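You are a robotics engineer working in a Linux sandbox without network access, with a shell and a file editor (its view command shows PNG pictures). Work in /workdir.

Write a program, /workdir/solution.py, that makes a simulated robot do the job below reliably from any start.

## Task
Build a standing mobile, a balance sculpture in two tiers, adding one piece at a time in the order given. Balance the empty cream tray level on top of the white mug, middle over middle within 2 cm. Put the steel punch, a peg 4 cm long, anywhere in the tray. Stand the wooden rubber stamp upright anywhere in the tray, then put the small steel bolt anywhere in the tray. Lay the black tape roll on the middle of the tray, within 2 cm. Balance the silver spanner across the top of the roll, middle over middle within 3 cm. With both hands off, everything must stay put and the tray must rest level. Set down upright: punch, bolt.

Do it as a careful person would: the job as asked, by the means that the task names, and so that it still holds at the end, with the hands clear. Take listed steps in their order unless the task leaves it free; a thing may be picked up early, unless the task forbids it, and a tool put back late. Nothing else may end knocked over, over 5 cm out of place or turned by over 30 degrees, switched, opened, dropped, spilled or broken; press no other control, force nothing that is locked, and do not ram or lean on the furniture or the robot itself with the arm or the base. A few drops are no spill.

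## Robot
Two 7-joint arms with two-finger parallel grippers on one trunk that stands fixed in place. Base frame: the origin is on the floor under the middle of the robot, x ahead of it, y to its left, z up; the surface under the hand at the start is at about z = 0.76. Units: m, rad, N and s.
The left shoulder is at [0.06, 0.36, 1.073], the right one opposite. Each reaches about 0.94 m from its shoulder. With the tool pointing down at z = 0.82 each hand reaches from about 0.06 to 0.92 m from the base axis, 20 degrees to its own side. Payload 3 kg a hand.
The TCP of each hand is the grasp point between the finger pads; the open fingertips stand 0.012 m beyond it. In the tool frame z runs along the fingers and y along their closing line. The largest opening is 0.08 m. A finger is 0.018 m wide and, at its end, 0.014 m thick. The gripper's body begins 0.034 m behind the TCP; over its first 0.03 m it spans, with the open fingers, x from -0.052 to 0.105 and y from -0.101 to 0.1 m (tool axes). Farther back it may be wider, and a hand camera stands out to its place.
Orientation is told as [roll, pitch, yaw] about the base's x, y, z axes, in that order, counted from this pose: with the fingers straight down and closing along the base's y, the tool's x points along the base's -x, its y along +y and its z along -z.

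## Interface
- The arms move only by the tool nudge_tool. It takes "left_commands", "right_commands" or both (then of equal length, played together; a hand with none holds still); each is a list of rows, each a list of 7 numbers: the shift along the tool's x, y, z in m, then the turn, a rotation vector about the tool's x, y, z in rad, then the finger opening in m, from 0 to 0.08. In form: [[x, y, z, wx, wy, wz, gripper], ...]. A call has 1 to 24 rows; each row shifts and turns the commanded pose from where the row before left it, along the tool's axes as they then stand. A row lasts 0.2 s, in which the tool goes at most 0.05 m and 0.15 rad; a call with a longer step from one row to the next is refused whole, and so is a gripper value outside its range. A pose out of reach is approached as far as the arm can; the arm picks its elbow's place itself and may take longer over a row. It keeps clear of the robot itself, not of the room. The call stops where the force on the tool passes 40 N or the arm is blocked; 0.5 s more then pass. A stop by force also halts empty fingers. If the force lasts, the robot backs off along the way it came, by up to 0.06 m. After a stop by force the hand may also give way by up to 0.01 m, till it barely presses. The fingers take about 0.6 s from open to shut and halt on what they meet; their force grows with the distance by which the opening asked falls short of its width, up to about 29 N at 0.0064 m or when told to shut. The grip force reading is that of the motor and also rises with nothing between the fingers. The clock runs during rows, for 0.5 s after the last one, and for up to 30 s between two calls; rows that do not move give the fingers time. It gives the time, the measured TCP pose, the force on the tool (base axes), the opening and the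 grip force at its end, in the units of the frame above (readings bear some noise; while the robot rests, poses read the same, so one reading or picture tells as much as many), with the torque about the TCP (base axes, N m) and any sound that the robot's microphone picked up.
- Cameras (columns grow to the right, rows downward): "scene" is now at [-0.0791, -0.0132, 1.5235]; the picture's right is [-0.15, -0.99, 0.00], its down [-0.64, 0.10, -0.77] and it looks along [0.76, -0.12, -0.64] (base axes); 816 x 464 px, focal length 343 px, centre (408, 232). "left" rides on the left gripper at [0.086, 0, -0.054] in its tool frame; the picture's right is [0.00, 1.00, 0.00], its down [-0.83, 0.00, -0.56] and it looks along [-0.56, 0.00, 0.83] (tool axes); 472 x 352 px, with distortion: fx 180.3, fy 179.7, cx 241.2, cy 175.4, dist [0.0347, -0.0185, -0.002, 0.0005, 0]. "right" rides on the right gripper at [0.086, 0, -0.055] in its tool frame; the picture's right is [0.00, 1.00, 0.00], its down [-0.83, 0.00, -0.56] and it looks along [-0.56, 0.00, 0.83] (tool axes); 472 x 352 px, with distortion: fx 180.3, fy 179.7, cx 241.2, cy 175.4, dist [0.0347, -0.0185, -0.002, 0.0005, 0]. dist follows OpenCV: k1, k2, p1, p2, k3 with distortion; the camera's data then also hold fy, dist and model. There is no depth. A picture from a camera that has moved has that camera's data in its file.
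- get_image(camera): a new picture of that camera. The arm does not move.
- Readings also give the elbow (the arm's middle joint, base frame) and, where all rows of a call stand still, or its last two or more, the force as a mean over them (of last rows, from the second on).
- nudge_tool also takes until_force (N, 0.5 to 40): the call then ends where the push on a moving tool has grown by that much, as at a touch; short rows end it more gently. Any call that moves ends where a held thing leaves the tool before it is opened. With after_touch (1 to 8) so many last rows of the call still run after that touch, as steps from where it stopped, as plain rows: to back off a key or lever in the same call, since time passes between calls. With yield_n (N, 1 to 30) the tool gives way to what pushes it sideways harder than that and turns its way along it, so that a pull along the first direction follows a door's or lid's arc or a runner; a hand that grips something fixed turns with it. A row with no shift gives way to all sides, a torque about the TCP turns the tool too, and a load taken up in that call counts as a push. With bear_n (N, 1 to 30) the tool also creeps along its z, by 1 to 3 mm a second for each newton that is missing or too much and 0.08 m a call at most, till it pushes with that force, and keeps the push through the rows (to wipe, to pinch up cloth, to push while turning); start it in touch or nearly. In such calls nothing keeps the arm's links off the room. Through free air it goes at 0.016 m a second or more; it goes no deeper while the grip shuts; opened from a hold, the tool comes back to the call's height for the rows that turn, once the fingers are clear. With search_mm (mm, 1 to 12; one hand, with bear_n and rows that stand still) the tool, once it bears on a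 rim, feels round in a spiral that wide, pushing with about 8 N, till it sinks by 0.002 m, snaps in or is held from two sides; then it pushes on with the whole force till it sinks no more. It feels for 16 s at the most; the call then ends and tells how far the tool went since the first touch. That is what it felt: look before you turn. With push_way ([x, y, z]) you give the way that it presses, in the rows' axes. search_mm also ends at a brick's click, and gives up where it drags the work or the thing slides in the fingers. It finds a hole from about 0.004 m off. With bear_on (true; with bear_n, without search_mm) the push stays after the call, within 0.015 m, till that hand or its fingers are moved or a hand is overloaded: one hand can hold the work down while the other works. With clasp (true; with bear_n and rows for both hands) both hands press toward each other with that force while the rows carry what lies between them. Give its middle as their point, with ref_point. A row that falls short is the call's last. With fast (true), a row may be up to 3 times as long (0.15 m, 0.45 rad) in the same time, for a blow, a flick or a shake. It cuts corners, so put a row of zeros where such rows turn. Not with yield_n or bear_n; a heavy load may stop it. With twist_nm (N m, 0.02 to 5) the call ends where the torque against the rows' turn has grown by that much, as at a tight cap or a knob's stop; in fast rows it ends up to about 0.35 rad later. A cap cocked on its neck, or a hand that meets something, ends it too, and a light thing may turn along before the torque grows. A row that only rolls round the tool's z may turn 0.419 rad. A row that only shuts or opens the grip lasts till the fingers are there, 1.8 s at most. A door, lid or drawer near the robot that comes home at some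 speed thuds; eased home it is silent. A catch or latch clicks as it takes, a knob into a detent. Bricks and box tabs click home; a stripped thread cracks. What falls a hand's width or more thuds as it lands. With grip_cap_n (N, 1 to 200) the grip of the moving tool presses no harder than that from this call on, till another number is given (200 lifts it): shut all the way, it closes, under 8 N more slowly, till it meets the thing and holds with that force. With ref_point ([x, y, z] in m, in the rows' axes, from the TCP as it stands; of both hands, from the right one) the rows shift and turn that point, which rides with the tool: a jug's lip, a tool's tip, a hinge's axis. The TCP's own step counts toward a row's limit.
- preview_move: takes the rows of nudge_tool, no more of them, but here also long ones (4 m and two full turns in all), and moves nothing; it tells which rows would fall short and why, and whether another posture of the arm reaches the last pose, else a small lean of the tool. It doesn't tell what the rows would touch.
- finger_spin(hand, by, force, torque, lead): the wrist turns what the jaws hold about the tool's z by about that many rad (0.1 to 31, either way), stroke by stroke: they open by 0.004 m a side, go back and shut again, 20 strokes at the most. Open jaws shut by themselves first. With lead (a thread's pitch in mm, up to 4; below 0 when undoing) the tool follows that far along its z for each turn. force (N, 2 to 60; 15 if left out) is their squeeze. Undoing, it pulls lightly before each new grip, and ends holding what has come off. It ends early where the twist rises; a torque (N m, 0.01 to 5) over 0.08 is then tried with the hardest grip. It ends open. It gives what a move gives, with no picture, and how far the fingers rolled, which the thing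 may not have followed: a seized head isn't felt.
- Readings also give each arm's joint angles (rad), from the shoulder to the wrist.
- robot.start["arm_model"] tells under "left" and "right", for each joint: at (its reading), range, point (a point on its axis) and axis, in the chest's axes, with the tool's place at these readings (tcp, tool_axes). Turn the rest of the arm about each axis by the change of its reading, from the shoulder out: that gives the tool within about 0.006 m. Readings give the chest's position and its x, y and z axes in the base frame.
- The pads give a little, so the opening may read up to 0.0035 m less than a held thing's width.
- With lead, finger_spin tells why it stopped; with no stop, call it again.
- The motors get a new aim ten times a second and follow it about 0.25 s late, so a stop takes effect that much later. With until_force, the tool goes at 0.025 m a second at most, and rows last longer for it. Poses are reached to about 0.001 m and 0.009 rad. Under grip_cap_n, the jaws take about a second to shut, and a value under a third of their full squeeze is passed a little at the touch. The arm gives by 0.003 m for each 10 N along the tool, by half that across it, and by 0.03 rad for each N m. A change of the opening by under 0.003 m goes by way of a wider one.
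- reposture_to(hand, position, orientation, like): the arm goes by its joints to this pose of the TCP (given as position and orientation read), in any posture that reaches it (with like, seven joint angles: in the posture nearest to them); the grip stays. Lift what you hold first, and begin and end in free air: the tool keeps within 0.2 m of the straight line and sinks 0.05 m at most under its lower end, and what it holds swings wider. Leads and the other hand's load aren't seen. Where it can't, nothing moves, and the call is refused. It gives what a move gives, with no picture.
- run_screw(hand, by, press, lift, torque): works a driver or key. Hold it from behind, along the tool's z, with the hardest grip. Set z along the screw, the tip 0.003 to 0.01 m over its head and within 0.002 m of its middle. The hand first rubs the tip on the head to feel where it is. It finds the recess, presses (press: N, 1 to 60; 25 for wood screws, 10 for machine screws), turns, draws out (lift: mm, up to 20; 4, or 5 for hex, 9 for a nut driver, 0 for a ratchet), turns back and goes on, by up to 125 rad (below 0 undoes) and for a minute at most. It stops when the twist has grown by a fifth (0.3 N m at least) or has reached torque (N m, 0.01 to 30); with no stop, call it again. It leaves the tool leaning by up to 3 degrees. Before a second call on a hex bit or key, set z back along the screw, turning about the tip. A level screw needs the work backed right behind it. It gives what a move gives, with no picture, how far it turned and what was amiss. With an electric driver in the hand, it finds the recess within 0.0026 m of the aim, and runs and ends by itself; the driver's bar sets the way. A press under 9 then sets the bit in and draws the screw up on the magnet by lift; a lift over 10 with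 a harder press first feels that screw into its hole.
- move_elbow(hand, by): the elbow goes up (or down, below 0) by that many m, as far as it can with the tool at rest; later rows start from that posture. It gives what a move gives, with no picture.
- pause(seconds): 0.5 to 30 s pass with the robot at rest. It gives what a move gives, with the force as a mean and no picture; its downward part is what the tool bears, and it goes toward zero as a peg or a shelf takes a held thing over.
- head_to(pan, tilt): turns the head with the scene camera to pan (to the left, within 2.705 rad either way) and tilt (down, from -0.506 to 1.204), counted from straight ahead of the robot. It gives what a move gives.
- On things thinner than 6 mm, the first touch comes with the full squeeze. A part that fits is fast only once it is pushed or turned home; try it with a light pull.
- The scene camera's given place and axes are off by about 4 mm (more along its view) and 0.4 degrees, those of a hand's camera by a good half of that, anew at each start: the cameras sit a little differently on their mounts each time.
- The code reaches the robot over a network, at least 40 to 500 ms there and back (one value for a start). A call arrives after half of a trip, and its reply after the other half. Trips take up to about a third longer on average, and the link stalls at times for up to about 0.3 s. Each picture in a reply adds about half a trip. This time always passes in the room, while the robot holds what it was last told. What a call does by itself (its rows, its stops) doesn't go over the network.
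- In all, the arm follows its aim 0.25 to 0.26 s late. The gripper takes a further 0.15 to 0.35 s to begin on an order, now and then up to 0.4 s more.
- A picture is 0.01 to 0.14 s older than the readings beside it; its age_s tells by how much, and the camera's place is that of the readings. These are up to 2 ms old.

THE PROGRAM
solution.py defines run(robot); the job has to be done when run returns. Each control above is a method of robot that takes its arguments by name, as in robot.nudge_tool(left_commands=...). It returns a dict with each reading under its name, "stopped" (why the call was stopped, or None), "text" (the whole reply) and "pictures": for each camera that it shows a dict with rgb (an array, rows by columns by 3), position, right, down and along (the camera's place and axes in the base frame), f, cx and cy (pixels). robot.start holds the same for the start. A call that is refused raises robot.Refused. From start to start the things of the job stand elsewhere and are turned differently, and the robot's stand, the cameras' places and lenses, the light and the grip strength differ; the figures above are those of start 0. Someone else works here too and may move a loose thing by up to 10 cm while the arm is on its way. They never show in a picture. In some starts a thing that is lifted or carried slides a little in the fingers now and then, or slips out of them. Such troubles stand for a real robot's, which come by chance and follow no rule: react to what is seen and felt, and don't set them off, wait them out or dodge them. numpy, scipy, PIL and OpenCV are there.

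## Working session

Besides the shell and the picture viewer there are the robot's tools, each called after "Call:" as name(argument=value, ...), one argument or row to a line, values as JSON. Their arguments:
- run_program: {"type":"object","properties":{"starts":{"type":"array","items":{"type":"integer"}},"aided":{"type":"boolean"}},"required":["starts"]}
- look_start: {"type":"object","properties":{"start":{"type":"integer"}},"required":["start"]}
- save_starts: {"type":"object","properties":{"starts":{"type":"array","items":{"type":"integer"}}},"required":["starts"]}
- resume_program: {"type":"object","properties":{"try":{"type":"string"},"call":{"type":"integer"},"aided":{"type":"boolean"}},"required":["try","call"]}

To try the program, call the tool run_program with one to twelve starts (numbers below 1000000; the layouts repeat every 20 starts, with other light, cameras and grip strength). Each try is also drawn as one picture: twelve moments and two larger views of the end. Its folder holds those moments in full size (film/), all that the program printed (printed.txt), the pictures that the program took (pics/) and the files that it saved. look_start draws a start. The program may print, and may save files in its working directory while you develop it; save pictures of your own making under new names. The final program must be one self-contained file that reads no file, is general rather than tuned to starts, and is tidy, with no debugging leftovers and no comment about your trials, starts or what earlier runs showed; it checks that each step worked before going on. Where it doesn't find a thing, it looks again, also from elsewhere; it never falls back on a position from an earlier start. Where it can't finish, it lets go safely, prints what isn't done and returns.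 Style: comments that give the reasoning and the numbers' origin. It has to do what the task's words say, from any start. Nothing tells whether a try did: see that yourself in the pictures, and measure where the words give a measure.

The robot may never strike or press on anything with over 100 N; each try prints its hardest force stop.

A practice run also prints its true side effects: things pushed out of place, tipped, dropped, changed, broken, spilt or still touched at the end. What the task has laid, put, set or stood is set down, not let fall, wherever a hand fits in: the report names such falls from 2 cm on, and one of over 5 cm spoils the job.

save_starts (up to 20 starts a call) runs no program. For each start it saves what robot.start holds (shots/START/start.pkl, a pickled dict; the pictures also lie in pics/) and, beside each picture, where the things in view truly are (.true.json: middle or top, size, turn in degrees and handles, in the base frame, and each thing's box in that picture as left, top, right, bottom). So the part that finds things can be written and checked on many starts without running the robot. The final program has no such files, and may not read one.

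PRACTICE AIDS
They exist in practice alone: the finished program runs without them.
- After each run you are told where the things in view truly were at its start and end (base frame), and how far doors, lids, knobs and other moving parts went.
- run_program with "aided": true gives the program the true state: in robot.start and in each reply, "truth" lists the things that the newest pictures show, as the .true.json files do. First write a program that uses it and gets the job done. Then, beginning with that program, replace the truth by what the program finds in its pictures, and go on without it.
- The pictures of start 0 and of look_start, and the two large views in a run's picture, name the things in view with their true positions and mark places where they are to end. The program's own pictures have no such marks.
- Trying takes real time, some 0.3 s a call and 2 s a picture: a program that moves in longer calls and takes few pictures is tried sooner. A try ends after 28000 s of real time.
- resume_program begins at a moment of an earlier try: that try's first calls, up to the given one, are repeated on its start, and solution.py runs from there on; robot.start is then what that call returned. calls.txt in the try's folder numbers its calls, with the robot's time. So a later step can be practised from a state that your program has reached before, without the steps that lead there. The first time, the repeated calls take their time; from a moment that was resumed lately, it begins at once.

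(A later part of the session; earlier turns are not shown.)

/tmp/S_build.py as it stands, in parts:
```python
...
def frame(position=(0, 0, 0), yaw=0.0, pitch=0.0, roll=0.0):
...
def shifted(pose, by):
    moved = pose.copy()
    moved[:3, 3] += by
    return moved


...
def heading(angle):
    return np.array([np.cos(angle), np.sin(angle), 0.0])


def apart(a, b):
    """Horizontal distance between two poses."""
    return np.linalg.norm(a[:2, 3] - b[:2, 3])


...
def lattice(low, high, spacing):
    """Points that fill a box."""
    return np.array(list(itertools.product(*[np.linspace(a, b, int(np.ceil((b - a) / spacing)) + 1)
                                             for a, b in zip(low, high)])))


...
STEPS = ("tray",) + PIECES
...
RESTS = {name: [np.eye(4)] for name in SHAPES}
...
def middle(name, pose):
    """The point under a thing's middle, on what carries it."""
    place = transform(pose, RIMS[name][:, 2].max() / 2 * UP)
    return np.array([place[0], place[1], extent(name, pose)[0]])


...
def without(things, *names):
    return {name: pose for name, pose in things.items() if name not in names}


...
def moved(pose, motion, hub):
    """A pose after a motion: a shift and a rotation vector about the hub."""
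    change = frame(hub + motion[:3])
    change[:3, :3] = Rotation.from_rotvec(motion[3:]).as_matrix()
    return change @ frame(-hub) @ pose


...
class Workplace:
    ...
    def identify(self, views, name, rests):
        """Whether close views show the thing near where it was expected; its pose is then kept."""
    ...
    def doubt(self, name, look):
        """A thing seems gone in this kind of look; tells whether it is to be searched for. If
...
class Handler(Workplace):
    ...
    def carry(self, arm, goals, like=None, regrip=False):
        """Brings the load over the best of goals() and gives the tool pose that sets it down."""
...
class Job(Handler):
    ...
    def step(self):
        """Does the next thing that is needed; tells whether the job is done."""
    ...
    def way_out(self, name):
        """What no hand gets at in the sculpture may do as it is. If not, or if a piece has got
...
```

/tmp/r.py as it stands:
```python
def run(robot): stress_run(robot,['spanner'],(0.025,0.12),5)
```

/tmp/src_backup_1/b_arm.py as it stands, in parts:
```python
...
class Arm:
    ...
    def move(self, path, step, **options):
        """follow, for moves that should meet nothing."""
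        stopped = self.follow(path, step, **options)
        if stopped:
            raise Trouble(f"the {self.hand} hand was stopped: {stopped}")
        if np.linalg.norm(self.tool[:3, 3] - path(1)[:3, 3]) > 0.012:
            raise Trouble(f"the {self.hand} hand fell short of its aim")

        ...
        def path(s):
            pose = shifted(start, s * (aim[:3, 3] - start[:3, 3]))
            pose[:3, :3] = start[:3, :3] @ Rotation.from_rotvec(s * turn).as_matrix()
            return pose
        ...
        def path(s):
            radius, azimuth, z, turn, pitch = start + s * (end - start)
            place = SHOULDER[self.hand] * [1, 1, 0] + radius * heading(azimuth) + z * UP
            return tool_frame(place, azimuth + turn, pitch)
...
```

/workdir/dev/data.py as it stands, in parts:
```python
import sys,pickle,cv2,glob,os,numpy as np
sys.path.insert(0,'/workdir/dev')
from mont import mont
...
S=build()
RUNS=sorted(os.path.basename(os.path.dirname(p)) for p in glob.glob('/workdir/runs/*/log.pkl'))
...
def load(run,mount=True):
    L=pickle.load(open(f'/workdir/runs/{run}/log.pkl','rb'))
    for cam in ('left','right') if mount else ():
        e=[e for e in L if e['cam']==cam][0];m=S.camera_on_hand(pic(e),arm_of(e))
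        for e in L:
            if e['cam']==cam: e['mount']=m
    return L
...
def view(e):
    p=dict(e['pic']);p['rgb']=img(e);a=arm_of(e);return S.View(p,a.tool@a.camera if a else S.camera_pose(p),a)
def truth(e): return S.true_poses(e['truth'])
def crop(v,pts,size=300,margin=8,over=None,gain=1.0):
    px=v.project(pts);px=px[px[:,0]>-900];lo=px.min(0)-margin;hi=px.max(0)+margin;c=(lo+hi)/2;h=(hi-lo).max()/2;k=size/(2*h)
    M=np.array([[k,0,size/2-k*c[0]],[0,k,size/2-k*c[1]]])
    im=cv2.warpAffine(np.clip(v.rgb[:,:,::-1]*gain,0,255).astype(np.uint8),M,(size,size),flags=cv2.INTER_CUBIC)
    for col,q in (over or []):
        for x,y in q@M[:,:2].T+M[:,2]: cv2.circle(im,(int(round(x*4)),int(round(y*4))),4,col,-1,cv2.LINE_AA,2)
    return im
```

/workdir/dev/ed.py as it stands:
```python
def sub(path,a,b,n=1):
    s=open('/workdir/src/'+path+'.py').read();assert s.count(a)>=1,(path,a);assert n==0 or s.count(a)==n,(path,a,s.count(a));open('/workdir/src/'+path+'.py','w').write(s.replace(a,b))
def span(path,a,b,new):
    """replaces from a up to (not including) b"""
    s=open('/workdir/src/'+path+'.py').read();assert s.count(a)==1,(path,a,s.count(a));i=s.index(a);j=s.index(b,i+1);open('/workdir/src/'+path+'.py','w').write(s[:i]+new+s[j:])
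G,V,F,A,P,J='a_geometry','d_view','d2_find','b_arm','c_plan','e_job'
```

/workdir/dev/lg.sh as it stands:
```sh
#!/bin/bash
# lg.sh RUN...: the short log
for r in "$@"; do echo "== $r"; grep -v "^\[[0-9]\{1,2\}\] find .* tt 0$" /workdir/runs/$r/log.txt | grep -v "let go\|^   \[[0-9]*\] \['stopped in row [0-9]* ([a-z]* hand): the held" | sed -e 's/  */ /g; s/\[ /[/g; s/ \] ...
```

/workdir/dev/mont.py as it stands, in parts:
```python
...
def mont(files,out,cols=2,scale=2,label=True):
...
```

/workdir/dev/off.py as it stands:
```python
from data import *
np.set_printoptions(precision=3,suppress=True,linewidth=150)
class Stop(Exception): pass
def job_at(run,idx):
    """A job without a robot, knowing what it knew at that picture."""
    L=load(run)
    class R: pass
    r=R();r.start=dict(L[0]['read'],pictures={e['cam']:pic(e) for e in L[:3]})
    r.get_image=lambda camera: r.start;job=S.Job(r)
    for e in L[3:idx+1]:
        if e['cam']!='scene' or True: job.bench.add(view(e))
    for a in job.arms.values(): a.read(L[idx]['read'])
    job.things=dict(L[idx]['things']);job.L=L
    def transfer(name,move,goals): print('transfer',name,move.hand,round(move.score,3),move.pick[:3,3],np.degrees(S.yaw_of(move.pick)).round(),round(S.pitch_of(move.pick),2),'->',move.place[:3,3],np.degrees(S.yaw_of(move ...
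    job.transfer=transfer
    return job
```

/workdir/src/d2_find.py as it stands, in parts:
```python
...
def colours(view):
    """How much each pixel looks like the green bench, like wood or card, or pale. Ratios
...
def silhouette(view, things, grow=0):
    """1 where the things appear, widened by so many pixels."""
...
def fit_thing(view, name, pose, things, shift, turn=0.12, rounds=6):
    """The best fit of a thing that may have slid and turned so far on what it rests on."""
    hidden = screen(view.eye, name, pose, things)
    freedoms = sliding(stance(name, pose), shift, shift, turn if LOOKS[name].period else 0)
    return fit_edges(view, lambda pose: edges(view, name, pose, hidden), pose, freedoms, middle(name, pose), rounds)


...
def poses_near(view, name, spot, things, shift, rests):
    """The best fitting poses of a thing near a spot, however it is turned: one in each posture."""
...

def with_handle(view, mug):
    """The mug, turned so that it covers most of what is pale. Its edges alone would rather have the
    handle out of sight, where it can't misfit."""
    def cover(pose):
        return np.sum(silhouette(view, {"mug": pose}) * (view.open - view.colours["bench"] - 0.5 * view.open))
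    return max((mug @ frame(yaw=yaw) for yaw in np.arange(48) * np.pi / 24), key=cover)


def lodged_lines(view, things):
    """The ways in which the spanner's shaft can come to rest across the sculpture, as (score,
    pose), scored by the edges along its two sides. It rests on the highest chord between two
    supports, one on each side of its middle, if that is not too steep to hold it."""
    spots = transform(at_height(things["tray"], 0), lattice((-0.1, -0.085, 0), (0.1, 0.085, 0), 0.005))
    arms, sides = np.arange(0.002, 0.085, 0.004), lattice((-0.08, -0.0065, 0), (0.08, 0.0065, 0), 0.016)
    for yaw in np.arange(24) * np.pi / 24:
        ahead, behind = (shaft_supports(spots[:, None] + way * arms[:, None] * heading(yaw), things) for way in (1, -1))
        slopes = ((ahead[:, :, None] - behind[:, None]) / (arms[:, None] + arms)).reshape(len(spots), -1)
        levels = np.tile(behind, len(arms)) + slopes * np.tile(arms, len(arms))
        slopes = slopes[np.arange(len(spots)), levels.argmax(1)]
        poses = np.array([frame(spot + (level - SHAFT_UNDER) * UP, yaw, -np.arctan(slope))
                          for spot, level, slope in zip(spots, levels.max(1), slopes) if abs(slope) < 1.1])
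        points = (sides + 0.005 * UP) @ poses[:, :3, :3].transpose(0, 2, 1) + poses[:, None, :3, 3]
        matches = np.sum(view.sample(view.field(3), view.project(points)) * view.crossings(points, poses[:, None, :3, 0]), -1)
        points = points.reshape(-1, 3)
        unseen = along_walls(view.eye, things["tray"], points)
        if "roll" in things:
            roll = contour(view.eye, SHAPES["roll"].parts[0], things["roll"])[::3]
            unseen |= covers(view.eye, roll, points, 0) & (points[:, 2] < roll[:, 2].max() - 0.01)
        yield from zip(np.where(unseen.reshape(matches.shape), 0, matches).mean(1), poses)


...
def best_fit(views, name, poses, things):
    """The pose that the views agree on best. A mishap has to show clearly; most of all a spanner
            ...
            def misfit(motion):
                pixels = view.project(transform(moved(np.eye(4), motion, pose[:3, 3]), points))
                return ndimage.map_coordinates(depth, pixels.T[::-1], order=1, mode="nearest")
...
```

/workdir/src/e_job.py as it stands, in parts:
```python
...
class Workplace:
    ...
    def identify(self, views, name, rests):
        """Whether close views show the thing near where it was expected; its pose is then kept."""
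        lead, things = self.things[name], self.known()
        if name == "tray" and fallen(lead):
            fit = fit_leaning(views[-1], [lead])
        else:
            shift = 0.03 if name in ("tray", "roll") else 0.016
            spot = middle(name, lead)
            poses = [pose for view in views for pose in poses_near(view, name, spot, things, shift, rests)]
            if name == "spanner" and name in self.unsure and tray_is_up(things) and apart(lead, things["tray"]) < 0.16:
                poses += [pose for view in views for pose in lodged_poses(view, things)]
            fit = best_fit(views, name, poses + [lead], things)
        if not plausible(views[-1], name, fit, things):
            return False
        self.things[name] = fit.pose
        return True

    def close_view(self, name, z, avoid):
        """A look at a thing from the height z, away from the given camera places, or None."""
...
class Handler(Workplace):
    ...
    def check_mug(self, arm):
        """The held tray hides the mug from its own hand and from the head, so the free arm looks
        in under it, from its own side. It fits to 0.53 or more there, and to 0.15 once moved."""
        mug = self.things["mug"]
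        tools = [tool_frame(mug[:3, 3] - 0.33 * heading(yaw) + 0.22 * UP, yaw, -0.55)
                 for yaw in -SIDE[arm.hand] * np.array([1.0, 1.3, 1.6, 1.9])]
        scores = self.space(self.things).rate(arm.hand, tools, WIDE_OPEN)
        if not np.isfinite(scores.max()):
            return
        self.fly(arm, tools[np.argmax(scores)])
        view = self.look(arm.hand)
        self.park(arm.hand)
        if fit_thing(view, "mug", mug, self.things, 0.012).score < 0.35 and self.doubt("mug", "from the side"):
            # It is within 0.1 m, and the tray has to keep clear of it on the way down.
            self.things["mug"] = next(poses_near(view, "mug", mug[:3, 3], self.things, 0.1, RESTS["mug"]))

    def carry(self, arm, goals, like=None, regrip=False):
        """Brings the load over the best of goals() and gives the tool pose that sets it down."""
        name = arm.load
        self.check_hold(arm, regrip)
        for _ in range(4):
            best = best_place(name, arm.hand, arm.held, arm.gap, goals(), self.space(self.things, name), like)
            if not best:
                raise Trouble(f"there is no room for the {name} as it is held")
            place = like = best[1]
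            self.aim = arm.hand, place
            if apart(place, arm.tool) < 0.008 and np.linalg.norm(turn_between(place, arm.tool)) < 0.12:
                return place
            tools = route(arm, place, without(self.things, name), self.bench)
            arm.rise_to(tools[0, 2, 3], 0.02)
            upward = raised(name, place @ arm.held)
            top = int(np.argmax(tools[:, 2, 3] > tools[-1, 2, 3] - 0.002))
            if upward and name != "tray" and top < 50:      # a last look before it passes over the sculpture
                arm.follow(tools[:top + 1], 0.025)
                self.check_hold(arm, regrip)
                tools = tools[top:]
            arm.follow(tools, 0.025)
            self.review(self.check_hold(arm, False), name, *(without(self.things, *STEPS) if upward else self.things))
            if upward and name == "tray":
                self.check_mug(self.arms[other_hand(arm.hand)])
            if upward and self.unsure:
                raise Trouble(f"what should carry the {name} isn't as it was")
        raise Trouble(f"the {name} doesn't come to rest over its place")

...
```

```bash
cd /workdir/dev; cat > /tmp/e7.py <<'E'
import sys;sys.path.insert(0,'/workdir/dev')
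from ed import *
span(F,'def with_handle(','def lodged_lines(','''def with_handle(view, mug, things):
    """The mug, turned so that it covers most of what is pale. Its edges alone would rather have the
    handle out of sight, where it can't misfit."""
    gain = (view.colours["pale"] - 0.5 * view.open) * (1 - silhouette(view, without(things, "mug"), 2))
    return max((mug @ frame(yaw=yaw) for yaw in np.arange(48) * np.pi / 24),
               key=lambda pose: np.sum(gain * silhouette(view, {"mug": pose})))


''')
sub(J,'''        self.things[name] = fit.pose
        return True

    def close_view''','''        self.things[name] = with_handle(views[-1], fit.pose, things) if name == "mug" else fit.pose
        return True

    def close_view''')
span(J,'''        if fit_thing(view, "mug", mug, self.things, 0.012)''','    def carry(','''        # It is within 0.1 m, and the tray has to keep clear of it on the way down.
        poses = [pose for shift in (0.012, 0.1) for pose in poses_near(view, "mug", mug[:3, 3], self.things, shift, RESTS["mug"])]
        fit = best_fit([view], "mug", poses, self.things)
        if (fit.score < 0.3 or apart(fit.pose, mug) > 0.008) and self.doubt("mug", "from the side"):
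            self.things["mug"] = fit.pose

''')
sub(J,'''        in under it, from its own side. It fits to 0.53 or more there, and to 0.15 once moved."""''','''        in under it, from its own side."""''')
E
python /tmp/e7.py; export OMP_NUM_THREADS=1; python - <<'E'
from off import *
rng=np.random.default_rng(0)
for run in RUNS:
    if run<'015': continue
    L=load(run)
    for i,e in enumerate(L):
        if e['tag'].startswith('check_mug'):
            v=view(e);T=e['things'];t=truth(e).get('mug');o=[]
            for d in [0,0.05,0.08,0.1]:
                mug=S.shifted(T['mug'],d*S.heading(rng.uniform(0,6.3)))
                poses = [pose for shift in (0.012, 0.1) for pose in S.poses_near(v, "mug", mug[:3, 3], T, shift, S.RESTS["mug"])]
                f=S.best_fit([v],'mug',poses,T);o.append('%.2f moved %3.0f err %3.0f'%(f.score,S.apart(f.pose,mug)*1000,S.apart(f.pose,t[0])*1000))
            print(run,i,' | '.join(o))
E
```

```text
015_start41 37 0.62 moved  11 err  10 | 0.65 moved  59 err   8 | 0.62 moved  83 err  10 | 0.62 moved 101 err  10
015_start51 22 0.69 moved  49 err   5 | 0.69 moved  90 err   5 | 0.69 moved 111 err   5 | 0.13 moved  61 err 136
015_start51 49 0.71 moved   5 err   4 | 0.71 moved  50 err   4 | 0.70 moved  77 err   4 | 0.41 moved 137 err 201
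015_start56 37 0.77 moved   6 err   7 | 0.77 moved  46 err   6 | 0.77 moved  77 err   6 | 0.76 moved 102 err   7
015_start76 34 0.81 moved  86 err   6 | 0.81 moved 133 err   6 | 0.81 moved  97 err   6 | 0.26 moved  86 err  82
015_start76 46 0.71 moved   5 err   7 | 0.72 moved  53 err   7 | 0.71 moved  76 err   7 | 0.72 moved  97 err   7
016_start40 28 0.39 moved   3 err   2 | 0.38 moved  51 err   2 | 0.38 moved  81 err   2 | 0.38 moved 100 err   2
016_start42 28 0.66 moved   5 err   6 | 0.65 moved  48 err   5 | 0.66 moved  77 err   5 | 0.66 moved 104 err   5
016_start45 27 0.48 moved   8 err   7 | 0.49 moved  42 err   7 | 0.48 moved  79 err   6 | 0.48 moved 106 err   6
016_start46 34 0.58 moved   7 err   4 | 0.58 moved  43 err   4 | 0.57 moved  75 err   4 | 0.58 moved 107 err   3
016_start47 22 0.56 moved  10 err   9 | 0.56 moved  59 err   9 | 0.56 moved  80 err   9 | 0.55 moved 109 err   9
016_start50 28 0.53 moved   7 err   8 | 0.53 moved  43 err   8 | 0.53 moved  85 err   7 | 0.53 moved  99 err   7
017_start40 28 0.46 moved   5 err   4 | 0.45 moved  44 err   5 | 0.44 moved  74 err   5 | 0.45 moved 106 err   5
017_start42 28 0.69 moved   5 err   6 | 0.69 moved  49 err   6 | 0.69 moved  85 err   6 | 0.68 moved 102 err   6
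017_start45 22 0.50 moved   8 err   7 | 0.49 moved  43 err   6 | 0.50 moved  88 err   7 | 0.49 moved 102 err   6
017_start46 34 0.63 moved   4 err   4 | 0.63 moved  53 err   4 | 0.63 moved  80 err   4 | 0.63 moved 100 err   3
017_start47 22 0.45 moved  12 err  11 | 0.45 moved  45 err  11 | 0.46 moved  88 err  12 | 0.45 moved  90 err  12
017_start47 33 0.50 moved  11 err  10 | 0.50 moved  52 err  10 | 0.50 moved  77 err   9 | 0.50 moved  91 err  10
```

```bash
cd /workdir/dev; python - <<'E'
from ed import *
sub(J,'apart(fit.pose, mug) > 0.008) and','apart(fit.pose, mug) > 0.017) and')
sub(J,'''        in under it, from its own side."""''','''        in under it, from its own side. So flat a view places the mug to about 12 mm."""''')
E
export OMP_NUM_THREADS=1; python - <<'E'
from off import *
for run,idx in (('016_start46',81),('016_start50',78),('016_start47',84)):
    job=job_at(run,idx);job.unsure={'spanner'};job.identify([view(job.L[idx])],'spanner',S.RESTS['spanner']);job.unsure=set()
    job.laid={n:S.middle(n,job.things[n]) for n in S.STEPS[:-1]}
    def take(name,move): print('take',move.hand,round(move.score,3),move.pick[:3,3],'->',move.place[:3,3]);raise Stop
    job.take=take
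    for k in range(2):
        try: job.step()
        except Stop: break
        except S.Impasse as e: print(e,job.way_out(e.name))
E
cd ..; ./build.sh src/x_aided.py src/y_inject.py /tmp/r.py
```

```text
transfer spanner left 0.009 [ 0.565 -0.028  0.919] 31.0 0.25 -> [0.63  0.2   0.775] 0.0 0.25
transfer spanner left 0.009 [ 0.565 -0.028  0.919] 31.0 0.25 -> [0.63  0.2   0.775] 0.0 0.25
the spanner can't be moved from where it is True
transfer roll right 0.017 [ 0.737 -0.109  0.893] -45.0 0.0 -> [ 0.678 -0.414  0.794] 15.0 0.0
take right 0.031 [ 0.659 -0.177  0.917] -> [ 0.668 -0.193  0.917]
```

Call:
run_program(
  starts=[40,45,46,47,50],
  aided=true,
)

```text
start 40: the program ran to its end; ended at 1115 s after 457 calls; force stops 0; side effects: spanner tipped; spanner was dropped, not set down; picture: runs/018_start40/film.png
truly, at the start (base frame, m): sample tray middle [0.605, -0.278, 0.772], turned 90.0 degrees; mug middle [0.655, 0.006, 0.807], turned 63.0 degrees; spare punch middle [0.61, 0.329, 0.78], turned 40.0 degrees; sample tray top [0.605, -0.278, 0.764], turned 90.0 degrees; rubber stamp middle [0.635, 0.277, 0.795], turned 139.0 degrees; cover bolt middle [0.553, -0.096, 0.773], turned 37.0 degrees; duct tape middle [0.833, 0.154, 0.784], turned -178.0 degrees; spanner middle [0.503, 0.381, 0.764], turned 90.0 degrees; mouse shell middle [0.909, 0.308, 0.782], turned 62.0 degrees
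truly, at the end (base frame, m): sample tray middle [0.65, -0.011, 0.867], turned 60.0 degrees; spare punch middle [0.579, 0.029, 0.879], turned 55.0 degrees; sample tray top [0.65, -0.011, 0.859], turned 60.0 degrees; rubber stamp middle [0.719, -0.053, 0.894], turned -120.0 degrees; cover bolt middle [0.626, 0.069, 0.872], turned 23.0 degrees; duct tape middle [0.649, -0.012, 0.883], turned 78.0 degrees; spanner middle [0.717, 0.078, 0.844], turned -129.0 degrees
CRASH Traceback (most recent call last):
LEFT ['punch', 'stamp', 'bolt', 'roll', 'spanner'] cpu 238 troubles 3

start 45: the program ran to its end; ended at 399 s after 179 calls; force stops 0; side effects: spanner tipped; spanner was dropped, not set down; picture: runs/018_start45/film.png
truly, at the start (base frame, m): sample tray middle [0.601, -0.386, 0.772], turned 90.0 degrees; mug middle [0.597, 0.026, 0.807], turned 35.0 degrees; spare punch middle [0.462, 0.237, 0.78], turned -173.0 degrees; sample tray top [0.601, -0.386, 0.764], turned 90.0 degrees; rubber stamp middle [0.595, 0.257, 0.795], turned 165.0 degrees; cover bolt middle [0.482, 0.288, 0.773], turned -93.0 degrees; duct tape middle [0.713, 0.167, 0.784], turned -1.0 degrees; spanner middle [0.547, 0.382, 0.764], turned 90.0 degrees
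truly, at the end (base frame, m): sample tray middle [0.584, 0.016, 0.867], turned 75.0 degrees; mug middle [0.597, 0.026, 0.807], turned 35.0 degrees; spare punch middle [0.507, 0.037, 0.879], turned -114.0 degrees; rubber stamp middle [0.662, -0.005, 0.894], turned -105.0 degrees; cover bolt middle [0.513, -0.024, 0.872], turned -93.0 degrees; duct tape middle [0.584, 0.016, 0.883], turned -47.0 degrees; spanner middle [0.596, 0.127, 0.843], turned 85.0 degrees; sponge middle [0.58, -0.9, 0.776]; degreaser spray trigger middle [0.585, -1.06, 0.94], turned to -0.0 degrees (shut 0.0, open 20.0)
truly, parts that move: tally counter key slides from 0 (shut) to 7 (open) mm: -0 at the start, -0 to -0 on the way, -0 at the end; tally counter zeroing knob turns from 0 (shut) to 36000 (open) degrees: 0 at the start, 0 to 0 on the way, 0 at the end; degreaser spray trigger turns from 0 (shut) to 20 (open) degrees: -0 at the start, -0 to -0 on the way, -0 at the end
CRASH Traceback (most recent call last):
LEFT ['punch', 'stamp', 'bolt', 'roll', 'spanner'] cpu 94 troubles 1

start 46: the program ran to its end; ended at 1153 s after 539 calls; force stops 0; side effects: spanner tipped; picture: runs/018_start46/film.png
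truly, at the start (base frame, m): sample tray middle [0.644, -0.313, 0.772], turned 90.0 degrees; mug middle [0.564, -0.078, 0.807], turned -155.0 degrees; spare punch middle [0.46, 0.247, 0.78], turned 27.0 degrees; sample tray top [0.644, -0.313, 0.764], turned 90.0 degrees; rubber stamp middle [0.519, 0.065, 0.795], turned 82.0 degrees; cover bolt middle [0.457, -0.048, 0.773], turned -59.0 degrees; duct tape middle [0.725, 0.171, 0.784], turned 93.0 degrees; spanner middle [0.56, 0.352, 0.764], turned 90.0 degrees
truly, at the end (base frame, m): sample tray middle [0.581, -0.073, 0.867], turned 75.0 degrees; mug middle [0.564, -0.078, 0.807], turned -155.0 degrees; spare punch middle [0.503, -0.05, 0.879], turned 27.0 degrees; rubber stamp middle [0.661, -0.093, 0.894], turned 75.0 degrees; cover bolt middle [0.511, -0.111, 0.872], turned -74.0 degrees; duct tape middle [0.58, -0.073, 0.883], turned 90.0 degrees; spanner middle [0.612, 0.028, 0.846], turned 84.0 degrees; degreaser spray trigger middle [0.586, -1.01, 0.94], turned to -0.0 degrees (shut 0.0, open 20.0); sponge middle [0.58, -0.85, 0.776]; degreaser spray middle [0.58, -0.98, 0.872], turned 100.0 degrees
truly, parts that move: degreaser spray trigger turns from 0 (shut) to 20 (open) degrees: -0 at the start, -0 to -0 on the way, -0 at the end
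CRASH Traceback (most recent call last):
LEFT ['punch', 'stamp', 'bolt', 'roll', 'spanner'] cpu 283 troubles 5

start 47: the program ran to its end; ended at 858 s after 354 calls; force stops 0; side effects: spanner tipped; picture: runs/018_start47/film.png
truly, at the start (base frame, m): sample tray middle [0.529, -0.411, 0.772], turned 90.0 degrees; mug middle [0.66, -0.178, 0.807], turned 121.0 degrees; spare punch middle [0.607, 0.171, 0.78], turned 98.0 degrees; sample tray top [0.529, -0.411, 0.764], turned 90.0 degrees; rubber stamp middle [0.672, 0.256, 0.795], turned -38.0 degrees; cover bolt middle [0.576, -0.023, 0.773], turned 147.0 degrees; duct tape middle [0.887, 0.23, 0.786], turned 89.0 degrees; spanner middle [0.511, 0.421, 0.764], turned 90.0 degrees; mouse shell middle [0.84, -0.311, 0.774], turned -17.0 degrees; mouse shell middle [0.909, 0.408, 0.782], turned 62.0 degrees
truly, at the end (base frame, m): sample tray middle [0.669, -0.193, 0.867], turned -90.0 degrees; mug middle [0.66, -0.178, 0.807], turned 121.0 degrees; spare punch middle [0.589, -0.192, 0.879], turned 68.0 degrees; rubber stamp middle [0.75, -0.193, 0.894], turned -90.0 degrees; cover bolt middle [0.61, -0.137, 0.872], turned 148.0 degrees; duct tape middle [0.667, -0.193, 0.883], turned 105.0 degrees; spanner middle [0.681, -0.327, 0.832], turned 74.0 degrees; degreaser spray trigger middle [0.586, -1.01, 0.94], turned to -0.0 degrees (shut 0.0, open 20.0); sponge middle [0.58, -0.85, 0.776]; degreaser spray middle [0.58, -0.98, 0.872], turned 100.0 degrees
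truly, parts that move: tally counter zeroing knob turns from 0 (shut) to 36000 (open) degrees: 0 at the start, 0 to 0 on the way, 0 at the end; tally counter key slides from 0 (shut) to 7 (open) mm: -0 at the start, -0 to -0 on the way, -0 at the end; degreaser spray trigger turns from 0 (shut) to 20 (open) degrees: -0 at the start, -0 to -0 on the way, -0 at the end
CRASH Traceback (most recent call last):
LEFT ['punch', 'stamp', 'bolt', 'roll', 'spanner'] cpu 326 troubles 3

start 50: the program ran to its end; ended at 936 s after 410 calls; force stops 0; side effects: none; picture: runs/018_start50/film.png
truly, at the start (base frame, m): sample tray middle [0.626, -0.38, 0.772], turned 90.0 degrees; mug middle [0.706, -0.161, 0.807], turned -83.0 degrees; spare punch middle [0.606, -0.098, 0.78], turned 136.0 degrees; sample tray top [0.626, -0.38, 0.764], turned 90.0 degrees; rubber stamp middle [0.673, 0.2, 0.795], turned 16.0 degrees; cover bolt middle [0.513, 0.089, 0.773], turned 52.0 degrees; duct tape middle [0.808, 0.093, 0.784], turned -93.0 degrees; spanner middle [0.703, 0.063, 0.764], turned 90.0 degrees
truly, at the end (base frame, m): sample tray middle [0.704, -0.143, 0.867], turned 0.0 degrees; mug middle [0.706, -0.161, 0.807], turned -83.0 degrees; spare punch middle [0.705, -0.22, 0.879], turned -1.0 degrees; sample tray top [0.704, -0.143, 0.859], turned 0.0 degrees; rubber stamp middle [0.705, -0.059, 0.894], turned -1.0 degrees; cover bolt middle [0.757, -0.191, 0.872], turned -109.0 degrees; duct tape middle [0.658, 0.14, 0.784], turned -60.0 degrees; spanner middle [0.708, -0.236, 0.863], turned 1.0 degrees
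truly, parts that move: tally counter key slides from 0 (shut) to 7 (open) mm: -0 at the start, -0 to -0 on the way, -0 at the end; tally counter zeroing knob turns from 0 (shut) to 36000 (open) degrees: 0 at the start, 0 to 0 on the way, 0 at the end
Stuck: the spanner can't be moved from where it is.
Stuck: the spanner can't be moved from where it is.
Stuck: the bolt can't be moved from where it is.
Stuck: the bolt can't be moved from where it is.
LEFT ['roll', 'spanner'] cpu 311 troubles 3
```

```bash
cd /workdir; for r in 40 45; do grep -A40 CRASH runs/018_start$r/log.txt | tail -12 | cut -c1-170; done; for r in 40 45 46 47 50; do echo "== $r"; W=125 dev/lg.sh 018_start$r | sed -n '/INJECT/,$p' | grep -v "find \(tray\|roll\|stamp\|punch\|bolt\).* tt 0$\|hand at\|slipped out" | sed '/CRASH/,$d' | head -34; done
```

```text
    points, directions, in_sight = edges_at(pose)
                                   ~~~~~~~~^^^^^^
  File "solution.py", line 656, in <lambda>
    return fit_edges(view, lambda pose: edges(view, name, pose, hidden), pose, freedoms, middle(name, pose), rounds)
                                        ~~~~~^^^^^^^^^^^^^^^^^^^^^^^^^^
  File "solution.py", line 474, in edges
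    in_sight = view.sample(view.open, view.project(points)) > 0.99
               ~~~~~~~~~~~^^^^^^^^^^^^^^^^^^^^^^^^^^^^^^^^^
  File "solution.py", line 363, in sample
    values = cv2.remap(image, padded, None, cv2.INTER_LINEAR)
cv2.error: OpenCV(4.12.0) /io/opencv/modules/imgproc/src/imgwarp.cpp:1703: error: (-215:Assertion failed) !_map1.empty() in function 'remap'

  File "solution.py", line 493, in fit_edges
    points, directions, in_sight = edges_at(pose)
                                   ~~~~~~~~^^^^^^
  File "solution.py", line 717, in <lambda>
    fits.append(fit_edges(view, lambda pose: edges(view, "spanner", pose, hidden), pose,
                                             ~~~~~^^^^^^^^^^^^^^^^^^^^^^^^^^^^^^^
  File "solution.py", line 474, in edges
    in_sight = view.sample(view.open, view.project(points)) > 0.99
               ~~~~~~~~~~~^^^^^^^^^^^^^^^^^^^^^^^^^^^^^^^^^
  File "solution.py", line 363, in sample
    values = cv2.remap(image, padded, None, cv2.INTER_LINEAR)
cv2.error: OpenCV(4.12.0) /io/opencv/modules/imgproc/src/imgwarp.cpp:1703: error: (-215:Assertion failed) !_map1.empty() in function 'remap'
== 40
INJECT spanner 0.030 from the mug z 0.925
STATE tray[3 -1 95]/0 spanner[-8 29 146]/2
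[261] find spanner pics 79-80 at [0.641 0.018 0.901] tilt 3 | err [2 -1 -2] tt 2
[269] take spanner right 0.029 pick [0.641 0.018 0.917] yaw 60 -> [0.649 -0.013 0.917] yaw 60 pitch -0.05
[301] set_down spanner pics 91-91 at [0.647 -0.013 0.904] tilt 0 | err [1 -1 -1] tt 1
ROUND 0 left []
[304] take spanner left 0.028 pick [0.647 -0.013 0.917] yaw -120 -> [0.78 0.2 0.773] yaw -45
[329] set_down spanner pics 98-98 at [0.777 0.2 0.76] tilt 0 | err [0 1 0] tt 1
[329] take spanner left 0.015 pick [0.777 0.2 0.773] yaw -44 -> [0.649 -0.012 0.917] yaw -120
INJECT spanner 0.035 from the mug z 0.925
STATE tray[3 -1 95]/0 spanner[22 26 146]/1
[357] find spanner pics 108-109 at [0.671 0.015 0.902] tilt 2 | err [2 -1 -2] tt 1
[365] take spanner right 0.030 pick [0.671 0.015 0.917] yaw 61 -> [0.649 -0.012 0.917] yaw 60 pitch -0.04
[392] set_down spanner pics 120-120 at [0.649 -0.013 0.904] tilt 0 | err [1 -1 -1] tt 1
ROUND 1 left []
[395] take spanner left 0.028 pick [0.649 -0.013 0.917] yaw -120 -> [0.78 0.2 0.773] yaw -45
[420] set_down spanner pics 127-127 at [0.779 0.202 0.76] tilt 0 | err [0 1 0] tt 1
[420] take spanner left 0.014 pick [0.779 0.202 0.773] yaw -45 -> [0.649 -0.012 0.917] yaw -120
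INJECT spanner 0.107 from the mug z 0.923
STATE tray[3 -1 95]/0 spanner[70 88 80]/75
== 45
INJECT spanner 0.108 from the mug z 0.925
STATE tray[2 0 95]/0 spanner[14 111 79]/70
== 46
INJECT spanner 0.033 from the mug z 0.925
STATE tray[0 -1 95]/0 spanner[-2 39 146]/1
[241] find spanner pics 76-77 at [0.578 -0.034 0.904] tilt 0 | err [-1 -2 -2] tt 1
[249] take spanner right 0.031 pick [0.578 -0.034 0.917] yaw 77 -> [0.581 -0.073 0.917] yaw 74
[276] set_down spanner pics 88-88 at [0.581 -0.068 0.904] tilt 0 | err [1 4 -1] tt 1
ROUND 0 left []
[278] take spanner left 0.028 pick [0.581 -0.068 0.917] yaw -104 -> [0.63 0.17 0.773] yaw -0
[305] set_down spanner pics 95-95 at [0.628 0.169 0.76] tilt 0 | err [1 1 0] tt 1
[305] take spanner left 0.015 pick [0.628 0.169 0.773] yaw -0 -> [0.581 -0.073 0.917] yaw -106
INJECT spanner 0.031 from the mug z 0.925
STATE tray[0 -1 95]/0 spanner[11 34 146]/1
[336] find spanner pics 105-106 at [0.593 -0.039 0.904] tilt 0 | err [1 -2 -2] tt 1
[345] take spanner right 0.031 pick [0.593 -0.039 0.917] yaw 78 -> [0.58 -0.073 0.917] yaw 74
[375] set_down spanner pics 117-117 at [0.58 -0.07 0.904] tilt 0 | err [1 4 -1] tt 1
ROUND 1 left []
[377] take spanner left 0.028 pick [0.58 -0.07 0.917] yaw -104 -> [0.63 0.17 0.773] yaw -0
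[403] set_down spanner pics 124-124 at [0.629 0.17 0.76] tilt 0 | err [1 1 0] tt 1
[403] take spanner left 0.015 pick [0.629 0.17 0.773] yaw -0 -> [0.58 -0.073 0.917] yaw -106
INJECT spanner 0.033 from the mug z 0.925
STATE tray[0 -1 95]/0 spanner[11 32 146]/1
[430] find spanner pics 134-135 at [0.593 -0.038 0.904] tilt 0 | err [1 1 -2] tt 1
[439] take spanner right 0.031 pick [0.593 -0.038 0.917] yaw 77 -> [0.58 -0.073 0.917] yaw 75
[469] set_down spanner pics 146-146 at [0.58 -0.072 0.904] tilt 0 | err [1 2 -1] tt 1
ROUND 2 left []
[471] take spanner left 0.027 pick [0.58 -0.072 0.917] yaw -105 -> [0.63 0.17 0.773] yaw -0
[499] set_down spanner pics 153-153 at [0.628 0.171 0.76] tilt 0 | err [0 1 0] tt 1
[499] take spanner left 0.015 pick [0.628 0.171 0.773] yaw 0 -> [0.58 -0.073 0.917] yaw -105
INJECT spanner 0.100 from the mug z 0.925
STATE tray[0 -2 95]/0 spanner[30 100 82]/90
== 47
INJECT spanner 0.019 from the mug z 0.925
STATE tray[-1 0 95]/0 spanner[-1 19 146]/1
[249] find spanner pics 84-85 at [0.668 -0.173 0.904] tilt 0 | err [-1 1 -2] tt 1
[259] take spanner right 0.031 pick [0.668 -0.173 0.917] yaw 92 -> [0.666 -0.193 0.917] yaw 90
[284] set_down spanner pics 96-96 at [0.666 -0.192 0.904] tilt 0 | err [0 2 -1] tt 1
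ROUND 0 left []
[290] take spanner right 0.028 pick [0.666 -0.192 0.917] yaw 90 -> [0.66 -0.43 0.773] yaw 0
[310] set_down spanner pics 105-105 at [0.663 -0.431 0.76] tilt 0 | err [1 -1 0] tt 1
[310] take spanner right 0.015 pick [0.663 -0.431 0.773] yaw -0 -> [0.666 -0.193 0.917] yaw 90
INJECT spanner 0.061 from the mug z 0.925
STATE tray[-1 0 95]/0 spanner[11 -134 68]/54
== 50
INJECT spanner 0.058 from the mug z 0.925
STATE tray[0 0 95]/0 spanner[-2 -64 99]/179
[229] find spanner pics 77-78 at [0.7 -0.209 0.859] tilt 180 | err [-2 -2 0] tt 179
Stuck: the spanner can't be moved from where it is.
[237] take roll right 0.019 pick [0.662 -0.165 0.893] yaw -60 -> [0.626 0.106 0.794] yaw -45
[256] set_down roll pics 88-88 at [0.66 0.139 0.76] tilt 0 | err [0 0 0] tt 0
[256] take spanner right 0.010 pick [0.671 -0.202 0.872] yaw -13 -> [0.66 -0.399 0.773] yaw -0
[276] set_down spanner pics 94-94 at [0.693 -0.4 0.76] tilt 180 | err [2 0 0] tt 179
[276] take roll right 0.028 pick [0.619 0.115 0.794] yaw -60 -> [0.663 -0.167 0.893] yaw -60
[296] set_down roll pics 101-101 at [0.703 -0.141 0.859] tilt 0 | err [0 0 0] tt 0
[296] take spanner right 0.015 pick [0.693 -0.4 0.773] yaw -0 -> [0.703 -0.14 0.917] yaw 0
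[317] set_down spanner pics 108-108 at [0.704 -0.141 0.904] tilt 180 | err [1 1 -1] tt 179
ROUND 0 left []
[324] take spanner right 0.028 pick [0.704 -0.141 0.917] yaw 0 -> [0.69 -0.399 0.773] yaw -0
[345] set_down spanner pics 117-117 at [0.69 -0.399 0.76] tilt 180 | err [1 1 0] tt 179
[345] take spanner right 0.015 pick [0.69 -0.399 0.773] yaw -0 -> [0.703 -0.14 0.917] yaw 0
INJECT spanner 0.086 from the mug z 0.924
STATE tray[0 0 95]/0 spanner[4 -93 99]/1
[372] find spanner pics 127-128 at [0.708 -0.237 0.858] tilt 0 | err [0 -1 -1] tt 1
Stuck: the spanner can't be moved from where it is.
[383] take roll right 0.017 pick [0.662 -0.165 0.893] yaw -60 -> [0.626 0.106 0.794] yaw -45
[404] set_down roll pics 138-138 at [0.658 0.141 0.76] tilt 0 | err [0 1 0] tt 0
Stuck: the bolt can't be moved from where it is.
Stuck: the bolt can't be moved from where it is.
ROUND 1 left ['roll', 'spanner']
LEFT ['roll', 'spanner'] cpu 311
```

```bash
cd /workdir/dev; export OMP_NUM_THREADS=1; python - <<'E'
from off import *
ims=[]
for run in ('018_start40','018_start45','018_start46','018_start47'):
    L=load(run);k=max(i for i,e in enumerate(L) if e['tag'].startswith('noted'))
    print(run,[(i,L[i]['tag'][:20]) for i in range(k,len(L))])
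    for i in [k+1,k+2,len(L)-2,len(L)-1]:
        v=view(L[i]);T=L[i]['things'];c=truth(L[k])['spanner'][0][:3,3]
        ims.append(crop(v,S.lattice(c-0.07,c+0.07,0.07),330,0))
mont(ims,'/workdir/view/m.png',4,1.0)
E
```

```text
018_start40 [(133, 'noted note'), (134, 'close_view:tray find'), (135, 'close_view:roll find'), (136, 'close_view:stamp fin'), (137, 'close_view:spanner f'), (138, 'close_view:spanner c')]
018_start45 [(57, 'noted note'), (58, 'close_view:tray find'), (59, 'close_view:roll find'), (60, 'close_view:stamp fin'), (61, 'close_view:spanner f')]
018_start46 [(159, 'noted note'), (160, 'close_view:tray find'), (161, 'close_view:roll find'), (162, 'close_view:stamp fin'), (163, 'close_view:spanner f')]
018_start47 [(111, 'noted note'), (112, 'close_view:tray find'), (113, 'close_view:roll find'), (114, 'close_view:stamp fin'), (115, 'close_view:spanner f'), (116, 'close_view:spanner f'), (117, 'close_view:spanner c'), (118, 'close_view:spanner f'), (119, 'close_view:spanner f'), (120, 'close_view:spanner c'), (121, 'close_view:spanner f')]
```

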